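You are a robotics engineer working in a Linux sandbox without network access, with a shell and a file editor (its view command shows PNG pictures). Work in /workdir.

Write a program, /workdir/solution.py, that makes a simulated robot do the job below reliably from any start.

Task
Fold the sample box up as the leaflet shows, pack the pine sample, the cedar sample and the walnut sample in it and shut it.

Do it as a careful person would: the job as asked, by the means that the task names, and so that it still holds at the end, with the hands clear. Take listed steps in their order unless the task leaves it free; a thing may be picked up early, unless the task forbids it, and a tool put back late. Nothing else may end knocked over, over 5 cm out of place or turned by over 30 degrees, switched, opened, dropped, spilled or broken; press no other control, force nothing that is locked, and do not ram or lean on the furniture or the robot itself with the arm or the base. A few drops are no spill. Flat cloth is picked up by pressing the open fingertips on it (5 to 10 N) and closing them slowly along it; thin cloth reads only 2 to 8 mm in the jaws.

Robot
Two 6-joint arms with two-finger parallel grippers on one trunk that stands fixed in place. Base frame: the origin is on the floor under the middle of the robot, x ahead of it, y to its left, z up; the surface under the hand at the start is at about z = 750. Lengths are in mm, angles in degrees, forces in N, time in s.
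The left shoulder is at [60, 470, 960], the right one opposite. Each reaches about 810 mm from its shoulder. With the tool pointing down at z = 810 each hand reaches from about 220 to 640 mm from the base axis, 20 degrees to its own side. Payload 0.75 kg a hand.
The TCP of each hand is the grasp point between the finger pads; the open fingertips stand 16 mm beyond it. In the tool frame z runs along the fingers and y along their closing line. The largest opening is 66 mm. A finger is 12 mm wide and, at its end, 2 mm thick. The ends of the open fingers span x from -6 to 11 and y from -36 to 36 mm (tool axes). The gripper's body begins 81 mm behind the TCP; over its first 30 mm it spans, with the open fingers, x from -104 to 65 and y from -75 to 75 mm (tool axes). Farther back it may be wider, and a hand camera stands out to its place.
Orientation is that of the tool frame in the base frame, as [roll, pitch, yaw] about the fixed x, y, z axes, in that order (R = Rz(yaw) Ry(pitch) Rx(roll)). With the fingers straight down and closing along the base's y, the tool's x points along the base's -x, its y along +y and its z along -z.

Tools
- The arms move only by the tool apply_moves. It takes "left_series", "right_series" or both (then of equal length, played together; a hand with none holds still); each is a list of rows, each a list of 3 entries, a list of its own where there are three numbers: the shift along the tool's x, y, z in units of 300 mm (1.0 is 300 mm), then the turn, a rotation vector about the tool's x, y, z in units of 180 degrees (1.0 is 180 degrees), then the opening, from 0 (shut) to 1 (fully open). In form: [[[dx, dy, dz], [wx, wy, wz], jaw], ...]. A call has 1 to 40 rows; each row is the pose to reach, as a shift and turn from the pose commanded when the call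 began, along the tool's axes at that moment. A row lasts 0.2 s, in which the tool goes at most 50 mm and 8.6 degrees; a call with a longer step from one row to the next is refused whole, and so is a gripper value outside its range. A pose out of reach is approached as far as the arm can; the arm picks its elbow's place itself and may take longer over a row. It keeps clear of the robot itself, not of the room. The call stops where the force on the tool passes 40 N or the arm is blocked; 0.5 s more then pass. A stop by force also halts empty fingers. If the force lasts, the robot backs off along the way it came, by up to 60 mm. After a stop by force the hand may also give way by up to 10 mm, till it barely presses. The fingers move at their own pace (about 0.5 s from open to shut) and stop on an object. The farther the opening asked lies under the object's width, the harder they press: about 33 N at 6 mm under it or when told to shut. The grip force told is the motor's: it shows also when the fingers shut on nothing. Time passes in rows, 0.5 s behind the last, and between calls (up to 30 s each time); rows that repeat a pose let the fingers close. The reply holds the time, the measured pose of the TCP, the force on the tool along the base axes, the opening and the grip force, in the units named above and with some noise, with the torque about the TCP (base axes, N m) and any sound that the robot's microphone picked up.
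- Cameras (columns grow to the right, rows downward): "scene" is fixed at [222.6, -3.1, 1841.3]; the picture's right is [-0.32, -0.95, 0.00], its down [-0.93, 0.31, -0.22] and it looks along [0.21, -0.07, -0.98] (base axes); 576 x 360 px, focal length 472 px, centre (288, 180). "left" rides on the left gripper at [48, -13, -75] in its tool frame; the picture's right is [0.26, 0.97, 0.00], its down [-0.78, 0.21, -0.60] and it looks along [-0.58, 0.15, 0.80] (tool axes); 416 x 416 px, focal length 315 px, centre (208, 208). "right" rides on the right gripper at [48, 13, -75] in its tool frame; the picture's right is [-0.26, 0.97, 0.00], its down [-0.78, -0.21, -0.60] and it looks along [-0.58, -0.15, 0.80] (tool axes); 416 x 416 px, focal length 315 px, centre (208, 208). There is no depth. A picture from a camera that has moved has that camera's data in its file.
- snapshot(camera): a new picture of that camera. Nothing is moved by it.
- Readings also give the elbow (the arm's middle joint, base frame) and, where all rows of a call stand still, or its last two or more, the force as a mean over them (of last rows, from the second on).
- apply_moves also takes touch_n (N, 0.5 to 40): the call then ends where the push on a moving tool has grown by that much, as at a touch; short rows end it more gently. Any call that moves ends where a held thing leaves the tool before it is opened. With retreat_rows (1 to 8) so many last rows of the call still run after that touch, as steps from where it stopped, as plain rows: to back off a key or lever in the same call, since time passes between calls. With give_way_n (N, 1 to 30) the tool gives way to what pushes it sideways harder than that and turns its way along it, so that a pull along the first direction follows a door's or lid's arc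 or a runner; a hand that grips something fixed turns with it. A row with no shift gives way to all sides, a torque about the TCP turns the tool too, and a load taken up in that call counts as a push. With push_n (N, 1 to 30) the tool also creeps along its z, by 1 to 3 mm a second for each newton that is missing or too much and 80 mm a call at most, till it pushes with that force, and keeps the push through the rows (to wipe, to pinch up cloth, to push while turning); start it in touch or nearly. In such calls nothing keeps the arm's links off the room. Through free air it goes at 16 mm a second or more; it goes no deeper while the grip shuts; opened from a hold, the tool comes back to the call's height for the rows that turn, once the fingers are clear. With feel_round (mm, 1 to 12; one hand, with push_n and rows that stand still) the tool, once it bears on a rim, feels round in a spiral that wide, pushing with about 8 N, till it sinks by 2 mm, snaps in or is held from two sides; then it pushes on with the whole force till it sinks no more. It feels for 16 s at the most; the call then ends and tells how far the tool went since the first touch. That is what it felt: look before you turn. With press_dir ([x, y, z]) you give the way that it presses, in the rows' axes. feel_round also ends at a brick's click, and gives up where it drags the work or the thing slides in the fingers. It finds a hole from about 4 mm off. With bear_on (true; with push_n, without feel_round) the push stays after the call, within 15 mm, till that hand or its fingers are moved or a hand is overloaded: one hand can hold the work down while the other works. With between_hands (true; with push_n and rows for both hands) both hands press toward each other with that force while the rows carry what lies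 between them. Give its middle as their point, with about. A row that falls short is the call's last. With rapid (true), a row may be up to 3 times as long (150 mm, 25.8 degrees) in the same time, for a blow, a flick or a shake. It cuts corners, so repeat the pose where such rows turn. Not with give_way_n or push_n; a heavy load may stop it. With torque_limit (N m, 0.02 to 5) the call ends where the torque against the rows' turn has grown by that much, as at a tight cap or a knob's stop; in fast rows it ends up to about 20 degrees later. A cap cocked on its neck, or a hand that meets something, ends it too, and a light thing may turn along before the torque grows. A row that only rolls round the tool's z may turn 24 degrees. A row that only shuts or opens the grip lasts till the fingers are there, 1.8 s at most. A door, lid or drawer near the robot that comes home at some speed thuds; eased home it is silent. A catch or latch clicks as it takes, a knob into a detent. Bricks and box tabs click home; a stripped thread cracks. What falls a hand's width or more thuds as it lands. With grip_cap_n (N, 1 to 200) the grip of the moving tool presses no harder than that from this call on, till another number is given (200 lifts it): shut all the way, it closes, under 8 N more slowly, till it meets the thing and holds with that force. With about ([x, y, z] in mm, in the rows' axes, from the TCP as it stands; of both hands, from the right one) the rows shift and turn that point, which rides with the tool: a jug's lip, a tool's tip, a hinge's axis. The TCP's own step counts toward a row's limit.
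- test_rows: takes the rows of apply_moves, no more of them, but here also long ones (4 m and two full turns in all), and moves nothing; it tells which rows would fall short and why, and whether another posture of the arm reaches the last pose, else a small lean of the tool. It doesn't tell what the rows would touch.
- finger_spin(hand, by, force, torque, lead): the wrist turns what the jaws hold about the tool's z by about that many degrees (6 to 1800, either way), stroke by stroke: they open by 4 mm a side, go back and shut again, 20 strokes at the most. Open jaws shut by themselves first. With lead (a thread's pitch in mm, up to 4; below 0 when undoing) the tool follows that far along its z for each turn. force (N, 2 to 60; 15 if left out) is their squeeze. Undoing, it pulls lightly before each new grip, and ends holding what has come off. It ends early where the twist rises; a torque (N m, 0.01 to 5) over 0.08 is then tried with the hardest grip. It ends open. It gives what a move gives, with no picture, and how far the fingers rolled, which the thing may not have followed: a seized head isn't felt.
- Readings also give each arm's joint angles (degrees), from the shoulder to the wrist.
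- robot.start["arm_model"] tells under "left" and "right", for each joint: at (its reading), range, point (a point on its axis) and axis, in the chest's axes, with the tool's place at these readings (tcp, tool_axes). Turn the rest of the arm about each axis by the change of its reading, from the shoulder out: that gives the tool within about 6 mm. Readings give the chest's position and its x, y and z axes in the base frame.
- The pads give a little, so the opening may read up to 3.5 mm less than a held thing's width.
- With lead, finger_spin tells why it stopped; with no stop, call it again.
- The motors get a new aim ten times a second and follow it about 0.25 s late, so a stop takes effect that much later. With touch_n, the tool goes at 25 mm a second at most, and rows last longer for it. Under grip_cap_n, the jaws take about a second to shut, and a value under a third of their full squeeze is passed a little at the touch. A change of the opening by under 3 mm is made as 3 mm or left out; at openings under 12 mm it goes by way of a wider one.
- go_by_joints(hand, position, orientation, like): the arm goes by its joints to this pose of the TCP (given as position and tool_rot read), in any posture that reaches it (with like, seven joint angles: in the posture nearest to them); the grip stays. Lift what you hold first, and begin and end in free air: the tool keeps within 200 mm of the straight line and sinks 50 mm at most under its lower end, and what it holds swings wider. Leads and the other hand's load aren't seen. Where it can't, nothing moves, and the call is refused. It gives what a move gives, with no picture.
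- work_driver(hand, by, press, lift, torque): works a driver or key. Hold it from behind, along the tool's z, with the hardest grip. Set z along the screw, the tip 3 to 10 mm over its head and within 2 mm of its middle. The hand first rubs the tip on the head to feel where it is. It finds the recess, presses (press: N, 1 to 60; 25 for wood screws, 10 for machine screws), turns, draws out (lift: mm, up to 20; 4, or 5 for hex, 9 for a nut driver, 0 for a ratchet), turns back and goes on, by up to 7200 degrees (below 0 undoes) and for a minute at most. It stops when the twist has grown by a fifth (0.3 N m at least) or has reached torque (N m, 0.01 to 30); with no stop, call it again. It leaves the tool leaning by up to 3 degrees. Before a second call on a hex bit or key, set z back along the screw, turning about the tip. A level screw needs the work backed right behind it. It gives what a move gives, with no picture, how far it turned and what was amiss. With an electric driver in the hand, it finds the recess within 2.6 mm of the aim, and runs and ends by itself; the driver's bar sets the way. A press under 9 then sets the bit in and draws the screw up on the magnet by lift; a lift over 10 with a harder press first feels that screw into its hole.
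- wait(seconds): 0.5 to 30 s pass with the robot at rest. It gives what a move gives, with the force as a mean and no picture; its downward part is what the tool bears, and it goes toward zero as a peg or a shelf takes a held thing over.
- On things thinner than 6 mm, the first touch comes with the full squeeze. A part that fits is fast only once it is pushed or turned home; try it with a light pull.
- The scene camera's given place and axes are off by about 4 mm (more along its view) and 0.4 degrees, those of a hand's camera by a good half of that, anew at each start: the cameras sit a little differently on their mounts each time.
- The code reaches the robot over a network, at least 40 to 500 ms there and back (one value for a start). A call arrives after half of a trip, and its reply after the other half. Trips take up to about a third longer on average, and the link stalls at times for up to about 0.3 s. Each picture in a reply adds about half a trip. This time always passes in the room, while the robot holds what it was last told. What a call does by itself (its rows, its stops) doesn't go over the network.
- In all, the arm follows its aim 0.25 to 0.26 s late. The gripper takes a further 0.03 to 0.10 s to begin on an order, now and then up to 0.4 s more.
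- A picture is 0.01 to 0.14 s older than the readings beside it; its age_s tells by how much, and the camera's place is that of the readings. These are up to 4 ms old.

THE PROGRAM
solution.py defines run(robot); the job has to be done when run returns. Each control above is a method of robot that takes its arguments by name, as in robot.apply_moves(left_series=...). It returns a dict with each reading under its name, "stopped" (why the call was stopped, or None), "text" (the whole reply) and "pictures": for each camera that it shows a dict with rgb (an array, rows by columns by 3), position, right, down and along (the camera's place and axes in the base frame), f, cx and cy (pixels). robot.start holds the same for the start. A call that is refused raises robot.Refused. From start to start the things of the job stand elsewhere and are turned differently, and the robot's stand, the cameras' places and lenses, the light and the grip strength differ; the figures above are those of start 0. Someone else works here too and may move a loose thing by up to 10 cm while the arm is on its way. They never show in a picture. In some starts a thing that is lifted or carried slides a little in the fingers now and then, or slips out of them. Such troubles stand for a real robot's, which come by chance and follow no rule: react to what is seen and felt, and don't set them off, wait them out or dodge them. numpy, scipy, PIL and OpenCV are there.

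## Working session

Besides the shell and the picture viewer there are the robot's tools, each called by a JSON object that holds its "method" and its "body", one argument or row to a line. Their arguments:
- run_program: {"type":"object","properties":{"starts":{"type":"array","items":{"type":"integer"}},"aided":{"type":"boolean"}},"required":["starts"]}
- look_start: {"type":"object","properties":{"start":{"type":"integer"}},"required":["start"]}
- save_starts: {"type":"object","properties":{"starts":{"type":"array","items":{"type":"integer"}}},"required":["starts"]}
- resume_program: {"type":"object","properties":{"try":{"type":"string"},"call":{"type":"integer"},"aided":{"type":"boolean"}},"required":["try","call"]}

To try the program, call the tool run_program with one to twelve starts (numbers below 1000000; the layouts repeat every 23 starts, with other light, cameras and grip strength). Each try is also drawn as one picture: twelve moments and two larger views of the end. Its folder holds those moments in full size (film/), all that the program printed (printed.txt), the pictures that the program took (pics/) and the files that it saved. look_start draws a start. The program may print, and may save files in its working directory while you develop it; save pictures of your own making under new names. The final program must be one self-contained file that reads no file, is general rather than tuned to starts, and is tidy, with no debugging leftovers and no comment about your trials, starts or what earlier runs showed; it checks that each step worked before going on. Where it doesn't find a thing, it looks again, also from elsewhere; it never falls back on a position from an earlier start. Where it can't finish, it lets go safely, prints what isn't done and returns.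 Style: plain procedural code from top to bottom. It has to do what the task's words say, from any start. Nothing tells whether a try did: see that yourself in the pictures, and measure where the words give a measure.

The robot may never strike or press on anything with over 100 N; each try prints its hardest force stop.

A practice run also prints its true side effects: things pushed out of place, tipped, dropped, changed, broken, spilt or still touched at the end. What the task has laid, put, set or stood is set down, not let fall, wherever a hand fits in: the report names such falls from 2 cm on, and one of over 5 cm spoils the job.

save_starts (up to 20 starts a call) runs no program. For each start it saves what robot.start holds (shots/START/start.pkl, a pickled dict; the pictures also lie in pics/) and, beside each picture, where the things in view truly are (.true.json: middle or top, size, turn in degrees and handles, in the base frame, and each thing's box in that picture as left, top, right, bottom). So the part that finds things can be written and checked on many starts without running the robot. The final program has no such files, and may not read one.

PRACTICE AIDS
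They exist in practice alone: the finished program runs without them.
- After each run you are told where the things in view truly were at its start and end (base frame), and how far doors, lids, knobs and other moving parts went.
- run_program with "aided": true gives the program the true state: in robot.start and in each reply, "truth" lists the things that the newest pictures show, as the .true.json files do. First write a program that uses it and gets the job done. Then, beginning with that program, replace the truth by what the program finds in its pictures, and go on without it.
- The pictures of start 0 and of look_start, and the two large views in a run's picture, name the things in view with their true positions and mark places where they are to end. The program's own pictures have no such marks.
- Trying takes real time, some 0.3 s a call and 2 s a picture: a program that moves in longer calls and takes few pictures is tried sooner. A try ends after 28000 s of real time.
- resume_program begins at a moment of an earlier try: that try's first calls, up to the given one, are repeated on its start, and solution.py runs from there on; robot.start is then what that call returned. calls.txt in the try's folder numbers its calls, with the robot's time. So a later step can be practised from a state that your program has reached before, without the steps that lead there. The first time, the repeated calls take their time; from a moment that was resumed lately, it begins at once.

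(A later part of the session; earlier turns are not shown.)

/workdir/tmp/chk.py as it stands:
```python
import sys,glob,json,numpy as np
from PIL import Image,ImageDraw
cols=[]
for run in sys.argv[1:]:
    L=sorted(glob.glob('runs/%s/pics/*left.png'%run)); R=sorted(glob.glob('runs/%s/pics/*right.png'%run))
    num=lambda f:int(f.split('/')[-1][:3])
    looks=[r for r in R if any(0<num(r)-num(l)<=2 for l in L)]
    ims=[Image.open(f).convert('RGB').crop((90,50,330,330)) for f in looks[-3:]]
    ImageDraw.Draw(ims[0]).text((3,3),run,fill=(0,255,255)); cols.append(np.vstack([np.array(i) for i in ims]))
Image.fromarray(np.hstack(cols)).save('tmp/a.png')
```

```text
truly, at the start (base frame, mm): sample box middle [441.0, 10.0, 751.0], turned -11.0 degrees; pine sample middle [329.0, -266.0, 763.0], turned -115.0 degrees; sample box inside top [442.0, 11.0, 753.0], turned -11.0 degrees; cedar sample middle [418.0, -266.0, 763.0], turned -74.0 degrees; walnut sample middle [557.0, -262.0, 763.0], turned -75.0 degrees; sample box left side middle [331.0, 31.0, 751.0], turned to 0.0 degrees (shut 90.0, open 0.0); sample box left back ear middle [354.0, 146.0, 752.0], turned to 0.0 degrees (shut 90.0, open 0.0); sample box left front ear middle [309.0, -84.0, 751.0], turned to 0.0 degrees (shut 90.0, open 0.0); sample box back wall middle [464.0, 125.0, 751.0], turned to -0.0 degrees (shut 90.0, open 0.0); sample box front wall middle [419.0, -105.0, 751.0], turned to 0.0 degrees (shut 90.0, open 0.0); sample box wall top middle [413.0, -134.0, 752.0], turned to 0.0 degrees (shut 90.0, open 0.0); sample box right side middle [552.0, -12.0, 751.0], turned to 0.0 degrees (shut 90.0, open 0.0); sample box inner wall middle [408.0, -162.0, 752.0], turned to 0.0 degrees (shut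 90.0, open 0.0); sample box left lid wing middle [386.0, 258.0, 751.0], turned to 0.0 degrees (shut 90.0, open 0.0); sample box right back ear middle [574.0, 103.0, 752.0], turned to 0.0 degrees (shut 90.0, open 0.0); sample box right front ear middle [529.0, -127.0, 751.0], turned to 0.0 degrees (shut 90.0, open 0.0)
truly, at the end (base frame, mm): sample box wall top middle [398.0, -49.0, 802.0], turned to 91.8 degrees (shut 90.0, open 0.0); sample box lid flap middle [398.0, -41.0, 783.0], turned to 86.4 degrees (shut 90.0, open 0.0); sample box front wall middle [398.0, -52.0, 777.0], turned to 89.5 degrees (shut 90.0, open 0.0); sample box inner wall middle [398.0, -46.0, 777.0], turned to 88.7 degrees (shut 90.0, open 0.0); sample box lid middle [399.0, 47.0, 803.0], turned to 91.9 degrees (shut 90.0, open 0.0); sample box right lid wing middle [481.0, 43.0, 783.0], turned to 88.6 degrees (shut 90.0, open 0.0); sample box left lid wing middle [316.0, 44.0, 783.0], turned to 88.0 degrees (shut 90.0, open 0.0); sample box right side middle [485.0, 39.0, 777.0], turned to 90.0 degrees (shut 90.0, open 0.0); sample box left side middle [312.0, 40.0, 777.0], turned to 89.9 degrees (shut 90.0, open 0.0); sample box back wall middle [400.0, 132.0, 777.0], turned to 87.5 degrees (shut 90.0, open 0.0)
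truly, parts that move: sample box left side turns from 90 (shut) to 0 (open) degrees: 0 at the start, 0 to 161 on the way, 89.9 at the end; sample box left back ear turns from 90 (shut) to 0 (open) degrees: 0 at the start, -78.6 to 158.1 on the way, 89.5 at the end; sample box left front ear turns from 90 (shut) to 0 (open) degrees: 0 at the start, -78.6 to 148.3 on the way, 89.6 at the end; sample box back wall turns from 90 (shut) to 0 (open) degrees: -0 at the start, -0.9 to 90.6 on the way, 87.5 at the end; sample box front wall turns from 90 (shut) to 0 (open) degrees: 0 at the start, -0.1 to 90.7 on the way, 89.5 at the end; sample box wall top turns from 90 (shut) to 0 (open) degrees: 0 at the start, 0 to 97 on the way, 91.8 at the end; sample box right side turns from 90 (shut) to 0 (open) degrees: 0 at the start, 0 to 160.8 on the way, 90 at the end; sample box inner wall turns from 90 (shut) to 0 (open) degrees: 0 at the start, 0 to 114.7 on the way, 88.7 at the end
The box is folded, packed and shut.

start 592: the program ran to its end; ended at 921 s after 408 calls; force stops 0; side effects: none; picture: runs/140_start592/film.png
truly, at the start (base frame, mm): sample box middle [470.0, 45.0, 751.0], turned -9.0 degrees; pine sample middle [400.0, -302.0, 763.0], turned -75.0 degrees; sample box inside top [470.0, 47.0, 753.0], turned -9.0 degrees; cedar sample middle [474.0, -278.0, 763.0], turned -87.0 degrees; walnut sample middle [539.0, -311.0, 763.0], turned -81.0 degrees; sample box left side middle [359.0, 63.0, 751.0], turned to 0.0 degrees (shut 90.0, open 0.0); sample box left front ear middle [341.0, -53.0, 751.0], turned to -0.0 degrees (shut 90.0, open 0.0); sample box left back ear middle [378.0, 178.0, 751.0], turned to 0.0 degrees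 (shut 90.0, open 0.0); sample box front wall middle [451.0, -71.0, 751.0], turned to -0.0 degrees (shut 90.0, open 0.0); sample box back wall middle [489.0, 161.0, 751.0], turned to -0.0 degrees (shut 90.0, open 0.0); sample box wall top middle [447.0, -99.0, 751.0], turned to -0.0 degrees (shut 90.0, open 0.0); sample box inner wall middle [442.0, -127.0, 751.0], turned to 0.0 degrees (shut 90.0, open 0.0); sample box right side middle [581.0, 27.0, 751.0], turned to 0.0 degrees (shut 90.0, open 0.0); sample box left lid wing middle [406.0, 291.0, 751.0], turned to 0.0 degrees (shut 90.0, open 0.0); sample box right front ear middle [562.0, -89.0, 751.0], turned to -0.0 degrees (shut 90.0, open 0.0); sample box lid middle [507.0, 271.0, 751.0], turned to 0.0 degrees (shut 90.0, open 0.0)
truly, at the end (base frame, mm): sample box wall top middle [393.0, -45.0, 802.0], turned to 90.8 degrees (shut 90.0, open 0.0); sample box front wall middle [393.0, -48.0, 777.0], turned to 89.5 degrees (shut 90.0, open 0.0); sample box lid flap middle [393.0, -37.0, 781.0], turned to 85.8 degrees (shut 90.0, open 0.0); sample box inner wall middle [393.0, -41.0, 777.0], turned to 89.7 degrees (shut 90.0, open 0.0); sample box lid middle [394.0, 51.0, 802.0], turned to 92.6 degrees (shut 90.0, open 0.0); sample box right lid wing middle [477.0, 47.0, 782.0], turned to 88.0 degrees (shut 90.0, open 0.0); sample box right side middle [481.0, 43.0, 777.0], turned to 89.9 degrees (shut 90.0, open 0.0); sample box left lid wing middle [312.0, 49.0, 782.0], turned to 88.1 degrees (shut 90.0, open 0.0); sample box left side middle [308.0, 45.0, 777.0], turned to 89.9 degrees (shut 90.0, open 0.0); sample box back wall middle [395.0, 137.0, 777.0], turned to 87.5 degrees (shut 90.0, open 0.0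); leaflet middle [760.0, 6.0, 883.0], turned -85.0 degrees
truly, parts that move: sample box left side turns from 90 (shut) to 0 (open) degrees: 0 at the start, 0 to 161.2 on the way, 89.9 at the end; sample box left front ear turns from 90 (shut) to 0 (open) degrees: -0 at the start, -78.9 to 150.9 on the way, 89.6 at the end; sample box left back ear turns from 90 (shut) to 0 (open) degrees: 0 at the start, -78.8 to 155.1 on the way, 89.5 at the end; sample box front wall turns from 90 (shut) to 0 (open) degrees: -0 at the start, -0.1 to 90.6 on the way, 89.5 at the end; sample box back wall turns from 90 (shut) to 0 (open) degrees: -0 at the start, -0.7 to 90.5 on the way, 87.5 at the end; sample box wall top turns from 90 (shut) to 0 (open) degrees: -0 at the start, -0 to 96.4 on the way, 90.8 at the end; sample box inner wall turns from 90 (shut) to 0 (open) degrees: 0 at the start, 0 to 111.3 on the way, 89.7 at the end; sample box right side turns from 90 (shut) to 0 (open) degrees: 0 at the start, 0 to 160.9 on the way, 89.9 at the end
The box is folded, packed and shut.

start 594: the program ran to its end; ended at 838 s after 447 calls; force stops 0; side effects: none; picture: runs/140_start594/film.png
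truly, at the start (base frame, mm): sample box middle [396.0, 12.0, 751.0], turned 15.0 degrees; pine sample middle [372.0, -276.0, 763.0], turned -93.0 degrees; sample box inside top [395.0, 14.0, 753.0], turned 15.0 degrees; cedar sample middle [440.0, -309.0, 763.0], turned -89.0 degrees; walnut sample middle [577.0, -273.0, 763.0], turned -76.0 degrees; sample box left side middle [287.0, -17.0, 751.0], turned to 0.0 degrees (shut 90.0, open 0.0); sample box left back ear middle [258.0, 96.0, 751.0], turned to 0.0 degrees (shut 90.0, open 0.0); sample box inner wall middle [440.0, -157.0, 751.0], turned to -0.0 degrees (shut 90.0, open 0.0); sample box back wall middle [366.0, 125.0, 751.0], turned to -0.0 degrees (shut 90.0, open 0.0); sample box left front ear middle [317.0, -130.0, 751.0], turned to -0.0 degrees (shut 90.0, open 0.0); sample box wall top middle [433.0, -129.0, 751.0], turned to -0.0 degrees (shut 90.0, open 0.0); sample box front wall middle [426.0, -101.0, 751.0], turned to -0.0 degrees (shut 90.0, open 0.0); sample box left lid wing middle [238.0, 211.0, 751.0], turned to 0.0 degrees (shut 90.0, open 0.0); sample box right side middle [504.0, 41.0, 751.0], turned to 0.0 degrees (shut 90.0, open 0.0); sample box lid middle [337.0, 234.0, 751.0], turned to -0.0 degrees (shut 90.0, open 0.0); sample box right back ear middle [474.0, 153.0, 751.0], turned to 0.0 degrees (shut 90.0, open 0.0)
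truly, at the end (base frame, mm): sample box wall top middle [394.0, -44.0, 802.0], turned to 90.5 degrees (shut 90.0, open 0.0); sample box front wall middle [394.0, -47.0, 777.0], turned to 89.5 degrees (shut 90.0, open 0.0); sample box lid flap middle [393.0, -36.0, 780.0], turned to 85.4 degrees (shut 90.0, open 0.0); sample box inner wall middle [394.0, -41.0, 777.0], turned to 90.0 degrees (shut 90.0, open 0.0); sample box lid middle [393.0, 52.0, 802.0], turned to 93.0 degrees (shut 90.0, open 0.0); sample box right lid wing middle [476.0, 49.0, 782.0], turned to 88.0 degrees (shut 90.0, open 0.0); sample box right side middle [479.0, 45.0, 777.0], turned to 90.0 degrees (shut 90.0, open 0.0); sample box left lid wing middle [310.0, 48.0, 782.0], turned to 88.0 degrees (shut 90.0, open 0.0); sample box left side middle [306.0, 44.0, 777.0], turned to 90.0 degrees (shut 90.0, open 0.0); sample box back wall middle [392.0, 137.0, 777.0], turned to 87.5 degrees (shut 90.0, open 0.0)
truly, parts that move: sample box left side turns from 90 (shut) to 0 (open) degrees: 0 at the start, 0 to 161 on the way, 90 at the end; sample box left back ear turns from 90 (shut) to 0 (open) degrees: 0 at the start, -78.7 to 158.1 on the way, 89.5 at the end; sample box inner wall turns from 90 (shut) to 0 (open) degrees: -0 at the start, -0 to 114.8 on the way, 90 at the end; sample box back wall turns from 90 (shut) to 0 (open) degrees: -0 at the start, -0.6 to 90.6 on the way, 87.5 at the end; sample box left front ear turns from 90 (shut) to 0 (open) degrees: -0 at the start, -78.8 to 155.2 on the way, 89.6 at the end; sample box wall top turns from 90 (shut) to 0 (open) degrees: -0 at the start, -0 to 97 on the way, 90.5 at the end; sample box front wall turns from 90 (shut)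 to 0 (open) degrees: -0 at the start, -0.1 to 90.6 on the way, 89.5 at the end; sample box left lid wing turns from 90 (shut) to 0 (open) degrees: 0 at the start, -0.3 to 150.3 on the way, 88 at the end
The box is folded, packed and shut.

start 597: the program ran to its end; ended at 995 s after 429 calls; force stops 0; side effects: none; picture: runs/140_start597/film.png
truly, at the start (base frame, mm): sample box middle [415.0, 30.0, 751.0], turned -28.0 degrees; pine sample middle [391.0, -268.0, 763.0], turned -98.0 degrees; sample box inside top [416.0, 32.0, 753.0], turned -28.0 degrees; cedar sample middle [481.0, -254.0, 763.0], turned -55.0 degrees; walnut sample middle [584.0, -164.0, 763.0], turned -83.0 degrees; sample box left side middle [316.0, 83.0, 751.0], turned to 0.0 degrees (shut 90.0, open 0.0); sample box left back ear middle [371.0, 186.0, 751.0], turned to 0.0 degrees (shut 90.0, open 0.0); sample box left front ear middle [262.0, -21.0, 751.0], turned to -0.0 degrees (shut 90.0, open 0.0); sample box back wall middle [470.0, 134.0, 751.0], turned to -0.0 degrees (shut 90.0, open 0.0); sample box front wall middle [361.0, -73.0, 751.0], turned to -0.0 degrees (shut 90.0, open 0.0); sample box wall top middle [347.0, -99.0, 751.0], turned to -0.0 degrees (shut 90.0, open 0.0); sample box right side middle [515.0, -22.0, 751.0], turned to 0.0 degrees (shut 90.0, open 0.0); sample box inner wall middle [334.0, -124.0, 751.0], turned to 0.0 degrees (shut 90.0, open 0.0); sample box right back ear middle [569.0, 81.0, 751.0], turned to 0.0 degrees (shut 90.0, open 0.0); sample box right front ear middle [460.0, -126.0, 751.0], turned to -0.0 degrees (shut 90.0, open 0.0); sample box left lid wing middle [434.0, 284.0, 751.0], turned to 0.0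 degrees (shut 90.0, open 0.0)
truly, at the end (base frame, mm): sample box wall top middle [397.0, -45.0, 802.0], turned to 91.4 degrees (shut 90.0, open 0.0); sample box front wall middle [397.0, -48.0, 777.0], turned to 89.5 degrees (shut 90.0, open 0.0); sample box lid flap middle [397.0, -37.0, 781.0], turned to 85.9 degrees (shut 90.0, open 0.0); sample box inner wall middle [397.0, -42.0, 777.0], turned to 89.0 degrees (shut 90.0, open 0.0); sample box lid middle [396.0, 51.0, 802.0], turned to 92.6 degrees (shut 90.0, open 0.0); sample box right side middle [483.0, 44.0, 777.0], turned to 90.0 degrees (shut 90.0, open 0.0); sample box left lid wing middle [313.0, 47.0, 782.0], turned to 88.0 degrees (shut 90.0, open 0.0); sample box left side middle [310.0, 43.0, 777.0], turned to 90.0 degrees (shut 90.0, open 0.0); sample box back wall middle [396.0, 136.0, 777.0], turned to 87.5 degrees (shut 90.0, open 0.0)
truly, parts that move: sample box left side turns from 90 (shut) to 0 (open) degrees: 0 at the start, 0 to 160.9 on the way, 90 at the end; sample box left back ear turns from 90 (shut) to 0 (open) degrees: 0 at the start, -78.4 to 156.7 on the way, 89.5 at the end; sample box left front ear turns from 90 (shut) to 0 (open) degrees: -0 at the start, -78.4 to 151.6 on the way, 89.6 at the end; sample box back wall turns from 90 (shut) to 0 (open) degrees: -0 at the start, -1.6 to 90.6 on the way, 87.5 at the end; sample box front wall turns from 90 (shut) to 0 (open) degrees: -0 at the start, -0.1 to 90.7 on the way, 89.5 at the end; sample box wall top turns from 90 (shut) to 0 (open) degrees: -0 at the start, -0 to 96.4 on the way, 91.4 at the end; sample box right side turns from 90 (shut) to 0 (open) degrees: 0 at the start, 0 to 161.1 on the way, 90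 at the end; sample box inner wall turns from 90 (shut) to 0 (open) degrees: 0 at the start, 0 to 112 on the way, 89 at the end
The box is folded, packed and shut.

start 598: the program ran to its end; ended at 1002 s after 443 calls; force stops 0; side effects: none; picture: runs/140_start598/film.png
truly, at the start (base frame, mm): sample box middle [456.0, 33.0, 751.0], turned -10.0 degrees; pine sample middle [325.0, -287.0, 763.0], turned -91.0 degrees; sample box inside top [456.0, 35.0, 753.0], turned -10.0 degrees; cedar sample middle [509.0, -255.0, 763.0], turned -90.0 degrees; walnut sample middle [571.0, -343.0, 763.0], turned -80.0 degrees; sample box left side middle [346.0, 53.0, 751.0], turned to 0.0 degrees (shut 90.0, open 0.0); sample box inner wall middle [425.0, -139.0, 751.0], turned to 0.0 degrees (shut 90.0, open 0.0); sample box left front ear middle [325.0, -62.0, 751.0], turned to -0.0 degrees (shut 90.0, open 0.0); sample box wall top middle [430.0, -111.0, 751.0], turned to -0.0 degrees (shut 90.0, open 0.0); sample box left back ear middle [367.0, 168.0, 751.0], turned to 0.0 degrees (shut 90.0, open 0.0); sample box front wall middle [435.0, -82.0, 751.0], turned to -0.0 degrees (shut 90.0, open 0.0); sample box back wall middle [477.0, 148.0, 751.0], turned to -0.0 degrees (shut 90.0, open 0.0); sample box right front ear middle [545.0, -103.0, 751.0], turned to -0.0 degrees (shut 90.0, open 0.0); sample box left lid wing middle [398.0, 280.0, 751.0], turned to 0.0 degrees (shut 90.0, open 0.0); sample box right side middle [566.0, 13.0, 751.0], turned to 0.0 degrees (shut 90.0, open 0.0); sample box lid middle [497.0, 259.0, 751.0], turned to 0.0 degrees (shut 90.0, open 0.0)
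truly, at the end (base frame, mm): sample box wall top middle [392.0, -49.0, 802.0], turned to 90.7 degrees (shut 90.0, open 0.0); sample box front wall middle [392.0, -52.0, 777.0], turned to 89.5 degrees (shut 90.0, open 0.0); sample box lid flap middle [392.0, -41.0, 781.0], turned to 85.7 degrees (shut 90.0, open 0.0); sample box inner wall middle [392.0, -45.0, 777.0], turned to 89.8 degrees (shut 90.0, open 0.0); sample box lid middle [394.0, 47.0, 802.0], turned to 92.6 degrees (shut 90.0, open 0.0); sample box right lid wing middle [477.0, 42.0, 782.0], turned to 88.0 degrees (shut 90.0, open 0.0); sample box right side middle [481.0, 38.0, 777.0], turned to 89.9 degrees (shut 90.0, open 0.0); sample box left lid wing middle [312.0, 46.0, 782.0], turned to 88.0 degrees (shut 90.0, open 0.0); sample box left side middle [308.0, 42.0, 777.0], turned to 89.9 degrees (shut 90.0, open 0.0); sample box back wall middle [396.0, 133.0, 777.0], turned to 87.5 degrees (shut 90.0, open 0.0); leaflet middle [758.0, -10.0, 883.0], turned -83.0 degrees
truly, parts that move: sample box left side turns from 90 (shut) to 0 (open) degrees: 0 at the start, 0 to 161.2 on the way, 89.9 at the end; sample box inner wall turns from 90 (shut) to 0 (open) degrees: 0 at the start, 0 to 110.9 on the way, 89.8 at the end; sample box left front ear turns from 90 (shut) to 0 (open) degrees: -0 at the start, -78.9 to 154.4 on the way, 89.6 at the end; sample box wall top turns from 90 (shut) to 0 (open) degrees: -0 at the start, -0 to 95.1 on the way, 90.7 at the end; sample box left back ear turns from 90 (shut) to 0 (open) degrees: 0 at the start, -78.8 to 156.1 on the way, 89.5 at the end; sample box front wall turns from 90 (shut) to 0 (open) degrees: -0 at the start, -0.1 to 90.5 on the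 way, 89.5 at the end; sample box back wall turns from 90 (shut) to 0 (open) degrees: -0 at the start, -0.8 to 90.7 on the way, 87.5 at the end; sample box right front ear turns from 90 (shut) to 0 (open) degrees: -0 at the start, -78.2 to 155.3 on the way, 89.6 at the end
The box is folded, packed and shut.

start 599: the program ran to its end; ended at 1097 s after 475 calls; force stops 1, the hardest at 40 N; side effects: none; picture: runs/140_start599/film.png
truly, at the start (base frame, mm): sample box middle [441.0, 37.0, 751.0], turned -10.0 degrees; pine sample middle [374.0, -253.0, 763.0], turned -72.0 degrees; sample box inside top [442.0, 39.0, 753.0], turned -10.0 degrees; cedar sample middle [467.0, -335.0, 763.0], turned -108.0 degrees; walnut sample middle [547.0, -300.0, 763.0], turned -84.0 degrees; sample box left side middle [331.0, 56.0, 751.0], turned to 0.0 degrees (shut 90.0, open 0.0); sample box left front ear middle [311.0, -60.0, 751.0], turned to -0.0 degrees (shut 90.0, open 0.0); sample box left back ear middle [351.0, 171.0, 751.0], turned to 0.0 degrees (shut 90.0, open 0.0); sample box front wall middle [421.0, -79.0, 751.0], turned to -0.0 degrees (shut 90.0, open 0.0); sample box wall top middle [416.0, -107.0, 751.0], turned to -0.0 degrees (shut 90.0, open 0.0); sample box back wall middle [462.0, 153.0, 751.0], turned to -0.0 degrees (shut 90.0, open 0.0); sample box inner wall middle [411.0, -135.0, 751.0], turned to 0.0 degrees (shut 90.0, open 0.0); sample box left lid wing middle [381.0, 284.0, 751.0], turned to 0.0 degrees (shut 90.0, open 0.0); sample box right side middle [552.0, 18.0, 751.0], turned to 0.0 degrees (shut 90.0, open 0.0); sample box right front ear middle [532.0, -98.0, 751.0], turned to -0.0 degrees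 (shut 90.0, open 0.0); sample box lid middle [481.0, 263.0, 751.0], turned to 0.0 degrees (shut 90.0, open 0.0)
truly, at the end (base frame, mm): sample box wall top middle [396.0, -50.0, 803.0], turned to 89.7 degrees (shut 90.0, open 0.0); sample box front wall middle [396.0, -54.0, 777.0], turned to 89.5 degrees (shut 90.0, open 0.0); sample box inner wall middle [396.0, -47.0, 777.0], turned to 90.3 degrees (shut 90.0, open 0.0); sample box lid flap middle [396.0, -42.0, 776.0], turned to 84.6 degrees (shut 90.0, open 0.0); sample box lid middle [395.0, 45.0, 800.0], turned to 94.2 degrees (shut 90.0, open 0.0); sample box right lid wing middle [478.0, 43.0, 780.0], turned to 88.0 degrees (shut 90.0, open 0.0); sample box right side middle [481.0, 39.0, 777.0], turned to 89.9 degrees (shut 90.0, open 0.0); sample box left lid wing middle [312.0, 42.0, 780.0], turned to 88.2 degrees (shut 90.0, open 0.0); sample box left side middle [308.0, 37.0, 777.0], turned to 89.9 degrees (shut 90.0, open 0.0); sample box back wall middle [394.0, 131.0, 777.0], turned to 87.6 degrees (shut 90.0, open 0.0); leaflet middle [734.0, -6.0, 883.0], turned -88.0 degrees
truly, parts that move: sample box left side turns from 90 (shut) to 0 (open) degrees: 0 at the start, 0 to 161.2 on the way, 89.9 at the end; sample box left front ear turns from 90 (shut) to 0 (open) degrees: -0 at the start, -78.8 to 153.8 on the way, 89.6 at the end; sample box left back ear turns from 90 (shut) to 0 (open) degrees: 0 at the start, -78.9 to 158.6 on the way, 89.5 at the end; sample box front wall turns from 90 (shut) to 0 (open) degrees: -0 at the start, -0.1 to 90.7 on the way, 89.5 at the end; sample box wall top turns from 90 (shut) to 0 (open) degrees: -0 at the start, -0 to 95.6 on the way, 89.7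 at the end; sample box back wall turns from 90 (shut) to 0 (open) degrees: -0 at the start, -0.8 to 90.7 on the way, 87.6 at the end; sample box inner wall turns from 90 (shut) to 0 (open) degrees: 0 at the start, 0 to 112.1 on the way, 90.3 at the end; sample box left lid wing turns from 90 (shut) to 0 (open) degrees: 0 at the start, 0 to 149.8 on the way, 88.2 at the end
raising the far side: a move was stopped: stopped in row 6 (right hand): the force on the tool passed its limit at 40 N (the readings are from after the stop); the commanded pose is now the measured one
The box is folded, packed and shut.

start 600: the program ran to its end; ended at 933 s after 445 calls; force stops 0; side effects: none; picture: runs/140_start600/film.png
truly, at the start (base frame, mm): sample box middle [467.0, 12.0, 751.0], turned 13.0 degrees; pine sample middle [369.0, -282.0, 763.0], turned -70.0 degrees; sample box inside top [466.0, 13.0, 753.0], turned 13.0 degrees; cedar sample middle [476.0, -330.0, 763.0], turned -95.0 degrees; walnut sample middle [563.0, -276.0, 763.0], turned -79.0 degrees; sample box left back ear middle [331.0, 100.0, 751.0], turned to 0.0 degrees (shut 90.0, open 0.0); sample box left side middle [357.0, -14.0, 751.0], turned to 0.0 degrees (shut 90.0, open 0.0); sample box back wall middle [440.0, 126.0, 751.0], turned to -0.0 degrees (shut 90.0, open 0.0); sample box left lid wing middle [314.0, 215.0, 751.0], turned to 0.0 degrees (shut 90.0, open 0.0); sample box inner wall middle [506.0, -158.0, 751.0], turned to 0.0 degrees (shut 90.0, open 0.0); sample box left front ear middle [384.0, -128.0, 751.0], turned to -0.0 degrees (shut 90.0, open 0.0); sample box wall top middle [500.0, -131.0, 751.0], turned to -0.0 degrees (shut 90.0,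 open 0.0); sample box lid middle [414.0, 235.0, 751.0], turned to 0.0 degrees (shut 90.0, open 0.0); sample box front wall middle [493.0, -102.0, 751.0], turned to -0.0 degrees (shut 90.0, open 0.0); sample box right back ear middle [549.0, 151.0, 751.0], turned to 0.0 degrees (shut 90.0, open 0.0); sample box right side middle [576.0, 37.0, 751.0], turned to 0.0 degrees (shut 90.0, open 0.0)
truly, at the end (base frame, mm): sample box wall top middle [401.0, -46.0, 802.0], turned to 91.2 degrees (shut 90.0, open 0.0); sample box front wall middle [401.0, -50.0, 777.0], turned to 89.5 degrees (shut 90.0, open 0.0); sample box lid flap middle [401.0, -38.0, 780.0], turned to 85.6 degrees (shut 90.0, open 0.0); sample box inner wall middle [401.0, -43.0, 777.0], turned to 89.2 degrees (shut 90.0, open 0.0); sample box lid middle [400.0, 49.0, 802.0], turned to 92.9 degrees (shut 90.0, open 0.0); sample box right lid wing middle [483.0, 46.0, 782.0], turned to 88.9 degrees (shut 90.0, open 0.0); sample box right side middle [487.0, 43.0, 777.0], turned to 90.0 degrees (shut 90.0, open 0.0); sample box left lid wing middle [318.0, 46.0, 782.0], turned to 88.2 degrees (shut 90.0, open 0.0); sample box left side middle [314.0, 42.0, 777.0], turned to 89.8 degrees (shut 90.0, open 0.0); sample box back wall middle [400.0, 135.0, 777.0], turned to 87.5 degrees (shut 90.0, open 0.0); leaflet middle [755.0, 35.0, 883.0], turned -94.0 degrees
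truly, parts that move: sample box left back ear turns from 90 (shut) to 0 (open) degrees: 0 at the start, -78.1 to 158.6 on the way, 89.5 at the end; sample box left side turns from 90 (shut) to 0 (open) degrees: 0 at the start, 0 to 160.8 on the way, 89.8 at the end; sample box back wall turns from 90 (shut) to 0 (open) degrees: -0 at the start, -0.9 to 90.6 on the way, 87.5 at the end; sample box left lid wing turns from 90 (shut) to 0 (open) degrees: 0 at the start, 0 to 150.6 on the way, 88.2 at the end; sample box inner wall turns from 90 (shut) to 0 (open) degrees: 0 at the start, 0 to 112.6 on the way, 89.2 at the end; sample box left front ear turns from 90 (shut) to 0 (open) degrees: -0 at the start, -78.1 to 152.6 on the way, 89.6 at the end; sample box wall top turns from 90 (shut) to 0 (open) degrees: -0 at the start, -0 to 96.4 on the way, 91.2 at the end; sample box lid turns from 90 (shut) to 0 (open) degrees: 0 at the start, -1.1 to 93 on the way, 92.9 at the end
packing the walnut sample: the walnut sample was missed
The box is folded, packed and shut.

start 601: the program ran to its end; ended at 859 s after 432 calls; force stops 0; side effects: none; picture: runs/140_start601/film.png
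truly, at the start (base frame, mm): sample box middle [401.0, 5.0, 751.0], turned -13.0 degrees; pine sample middle [365.0, -332.0, 763.0], turned -92.0 degrees; sample box inside top [402.0, 7.0, 753.0], turned -13.0 degrees; cedar sample middle [447.0, -291.0, 763.0], turned -92.0 degrees; walnut sample middle [576.0, -228.0, 763.0], turned -76.0 degrees; sample box left side middle [292.0, 29.0, 751.0], turned to 0.0 degrees (shut 90.0, open 0.0); sample box front wall middle [376.0, -110.0, 751.0], turned to -0.0 degrees (shut 90.0, open 0.0); sample box back wall middle [427.0, 119.0, 751.0], turned to -0.0 degrees (shut 90.0, open 0.0); sample box left front ear middle [266.0, -85.0, 751.0], turned to -0.0 degrees (shut 90.0, open 0.0); sample box left back ear middle [318.0, 143.0, 751.0], turned to 0.0 degrees (shut 90.0, open 0.0); sample box wall top middle [369.0, -138.0, 751.0], turned to -0.0 degrees (shut 90.0, open 0.0); sample box right side middle [511.0, -20.0, 751.0], turned to 0.0 degrees (shut 90.0, open 0.0); sample box inner wall middle [363.0, -165.0, 751.0], turned to 0.0 degrees (shut 90.0, open 0.0); sample box right front ear middle [485.0, -134.0, 751.0], turned to -0.0 degrees (shut 90.0, open 0.0); sample box right back ear middle [536.0, 94.0, 751.0], turned to 0.0 degrees (shut 90.0, open 0.0); sample box lid middle [452.0, 229.0, 751.0], turned to 0.0 degrees (shut 90.0, open 0.0)
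truly, at the end (base frame, mm): sample box wall top middle [395.0, -47.0, 802.0], turned to 90.7 degrees (shut 90.0, open 0.0); sample box front wall middle [395.0, -50.0, 777.0], turned to 89.5 degrees (shut 90.0, open 0.0); sample box lid flap middle [395.0, -38.0, 781.0], turned to 86.8 degrees (shut 90.0, open 0.0); sample box inner wall middle [395.0, -43.0, 777.0], turned to 88.8 degrees (shut 90.0, open 0.0); sample box lid middle [394.0, 49.0, 802.0], turned to 92.6 degrees (shut 90.0, open 0.0); sample box left lid wing middle [311.0, 45.0, 782.0], turned to 88.4 degrees (shut 90.0, open 0.0); sample box right side middle [480.0, 43.0, 777.0], turned to 89.9 degrees (shut 90.0, open 0.0); sample box left side middle [307.0, 41.0, 777.0], turned to 89.9 degrees (shut 90.0, open 0.0); sample box back wall middle [393.0, 135.0, 777.0], turned to 87.5 degrees (shut 90.0, open 0.0)
truly, parts that move: sample box left side turns from 90 (shut) to 0 (open) degrees: 0 at the start, 0 to 161 on the way, 89.9 at the end; sample box front wall turns from 90 (shut) to 0 (open) degrees: -0 at the start, -0.1 to 90.6 on the way, 89.5 at the end; sample box back wall turns from 90 (shut) to 0 (open) degrees: -0 at the start, -0.6 to 90.6 on the way, 87.5 at the end; sample box left front ear turns from 90 (shut) to 0 (open) degrees: -0 at the start, -78.8 to 154.3 on the way, 89.6 at the end; sample box left back ear turns from 90 (shut) to 0 (open) degrees: 0 at the start, -78.7 to 160.8 on the way, 89.5 at the end; sample box wall top turns from 90 (shut) to 0 (open) degrees: -0 at the start, -0 to 97 on the way, 90.7 at the end; sample box right side turns from 90 (shut) to 0 (open) degrees: 0 at the start, 0 to 161 on the way, 89.9 at the end; sample box inner wall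 turns from 90 (shut) to 0 (open) degrees: 0 at the start, 0 to 111.5 on the way, 88.8 at the end
The box is folded, packed and shut.
```

```bash
cd /workdir; python3 tmp/chk.py 140_start588 140_start589 140_start590 140_start591 140_start592 140_start594 && cp tmp/a.png tmp/a1.png && python3 tmp/chk.py 140_start597 140_start598 140_start599 140_start600 140_start601 && cp tmp/a.png tmp/a2.png; cmp solution.py bak/solution139.py && echo same
```

```text
same
```

View /workdir/tmp/a1.png

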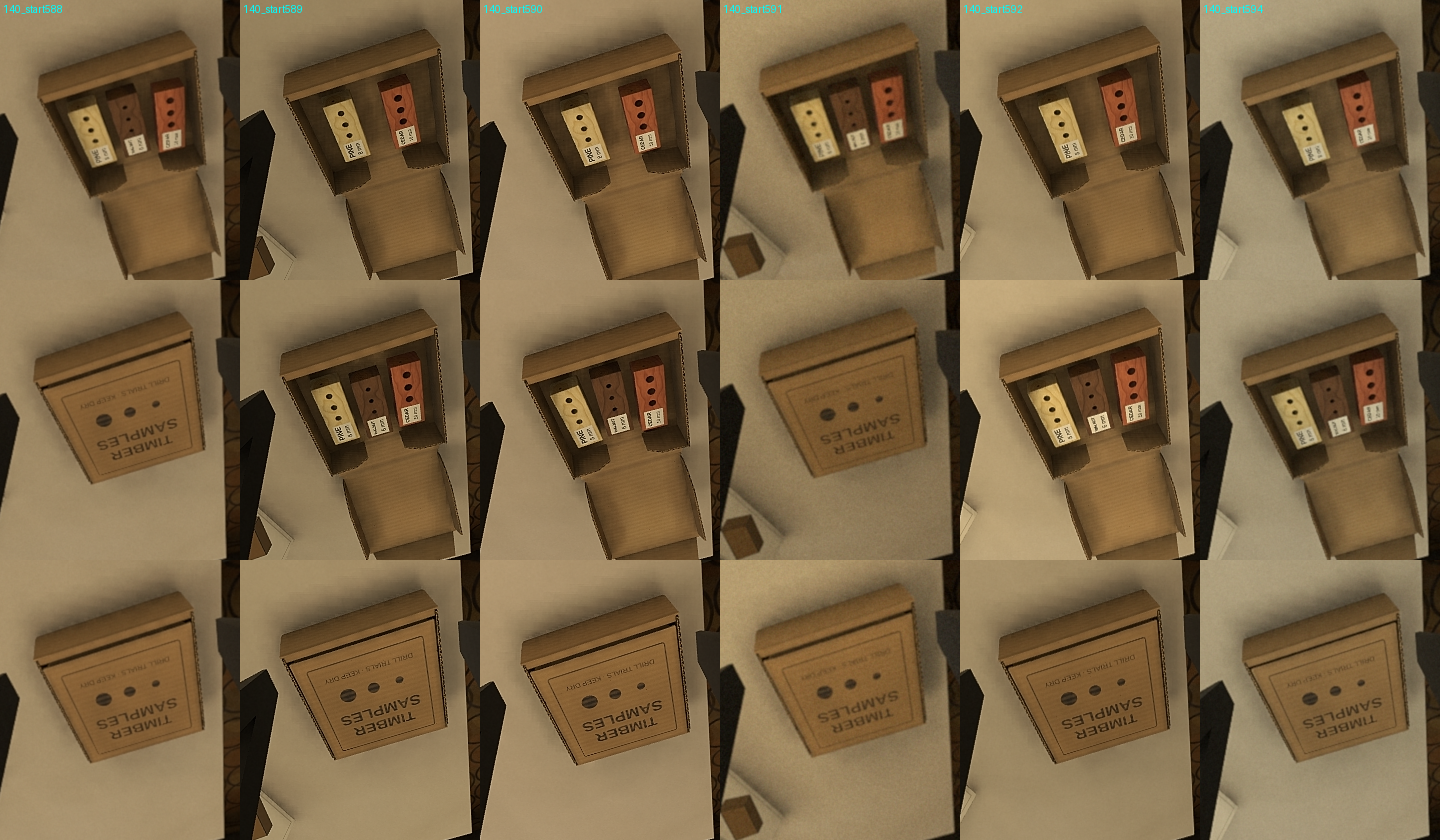

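View /workdir/tmp/a2.png

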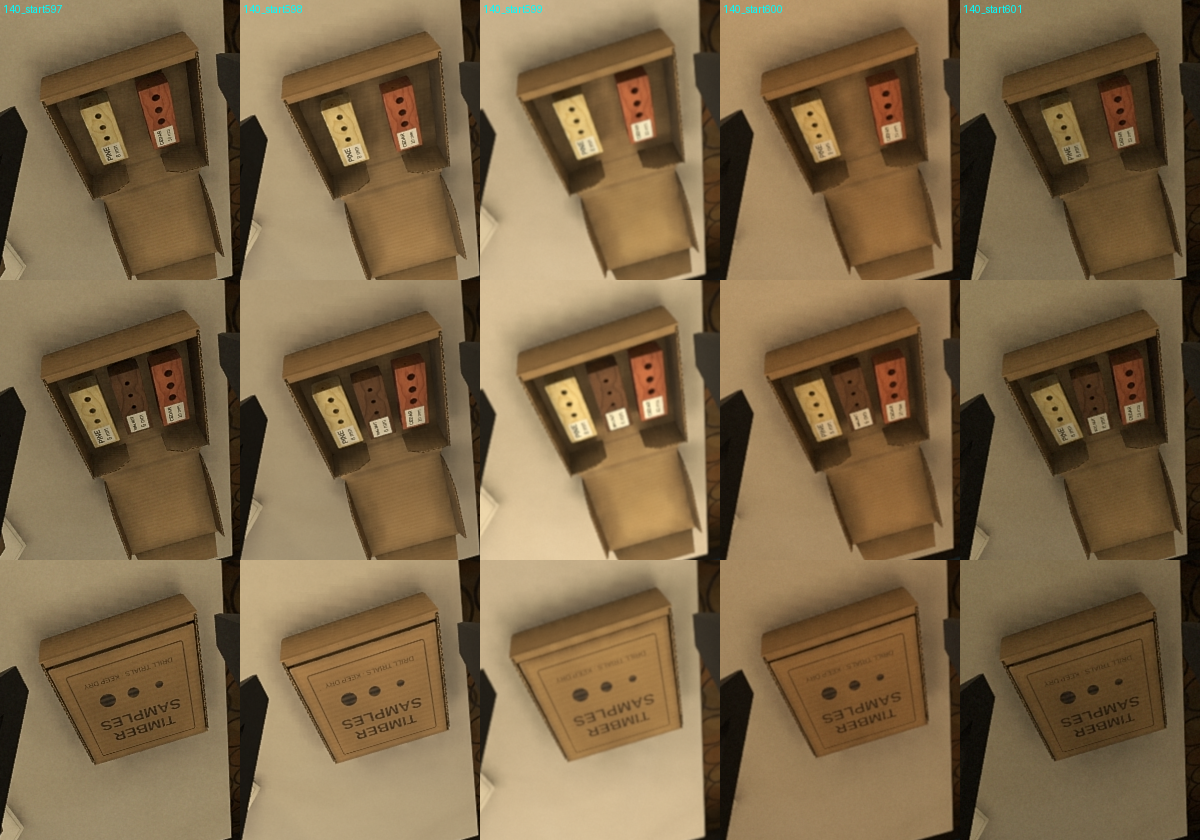

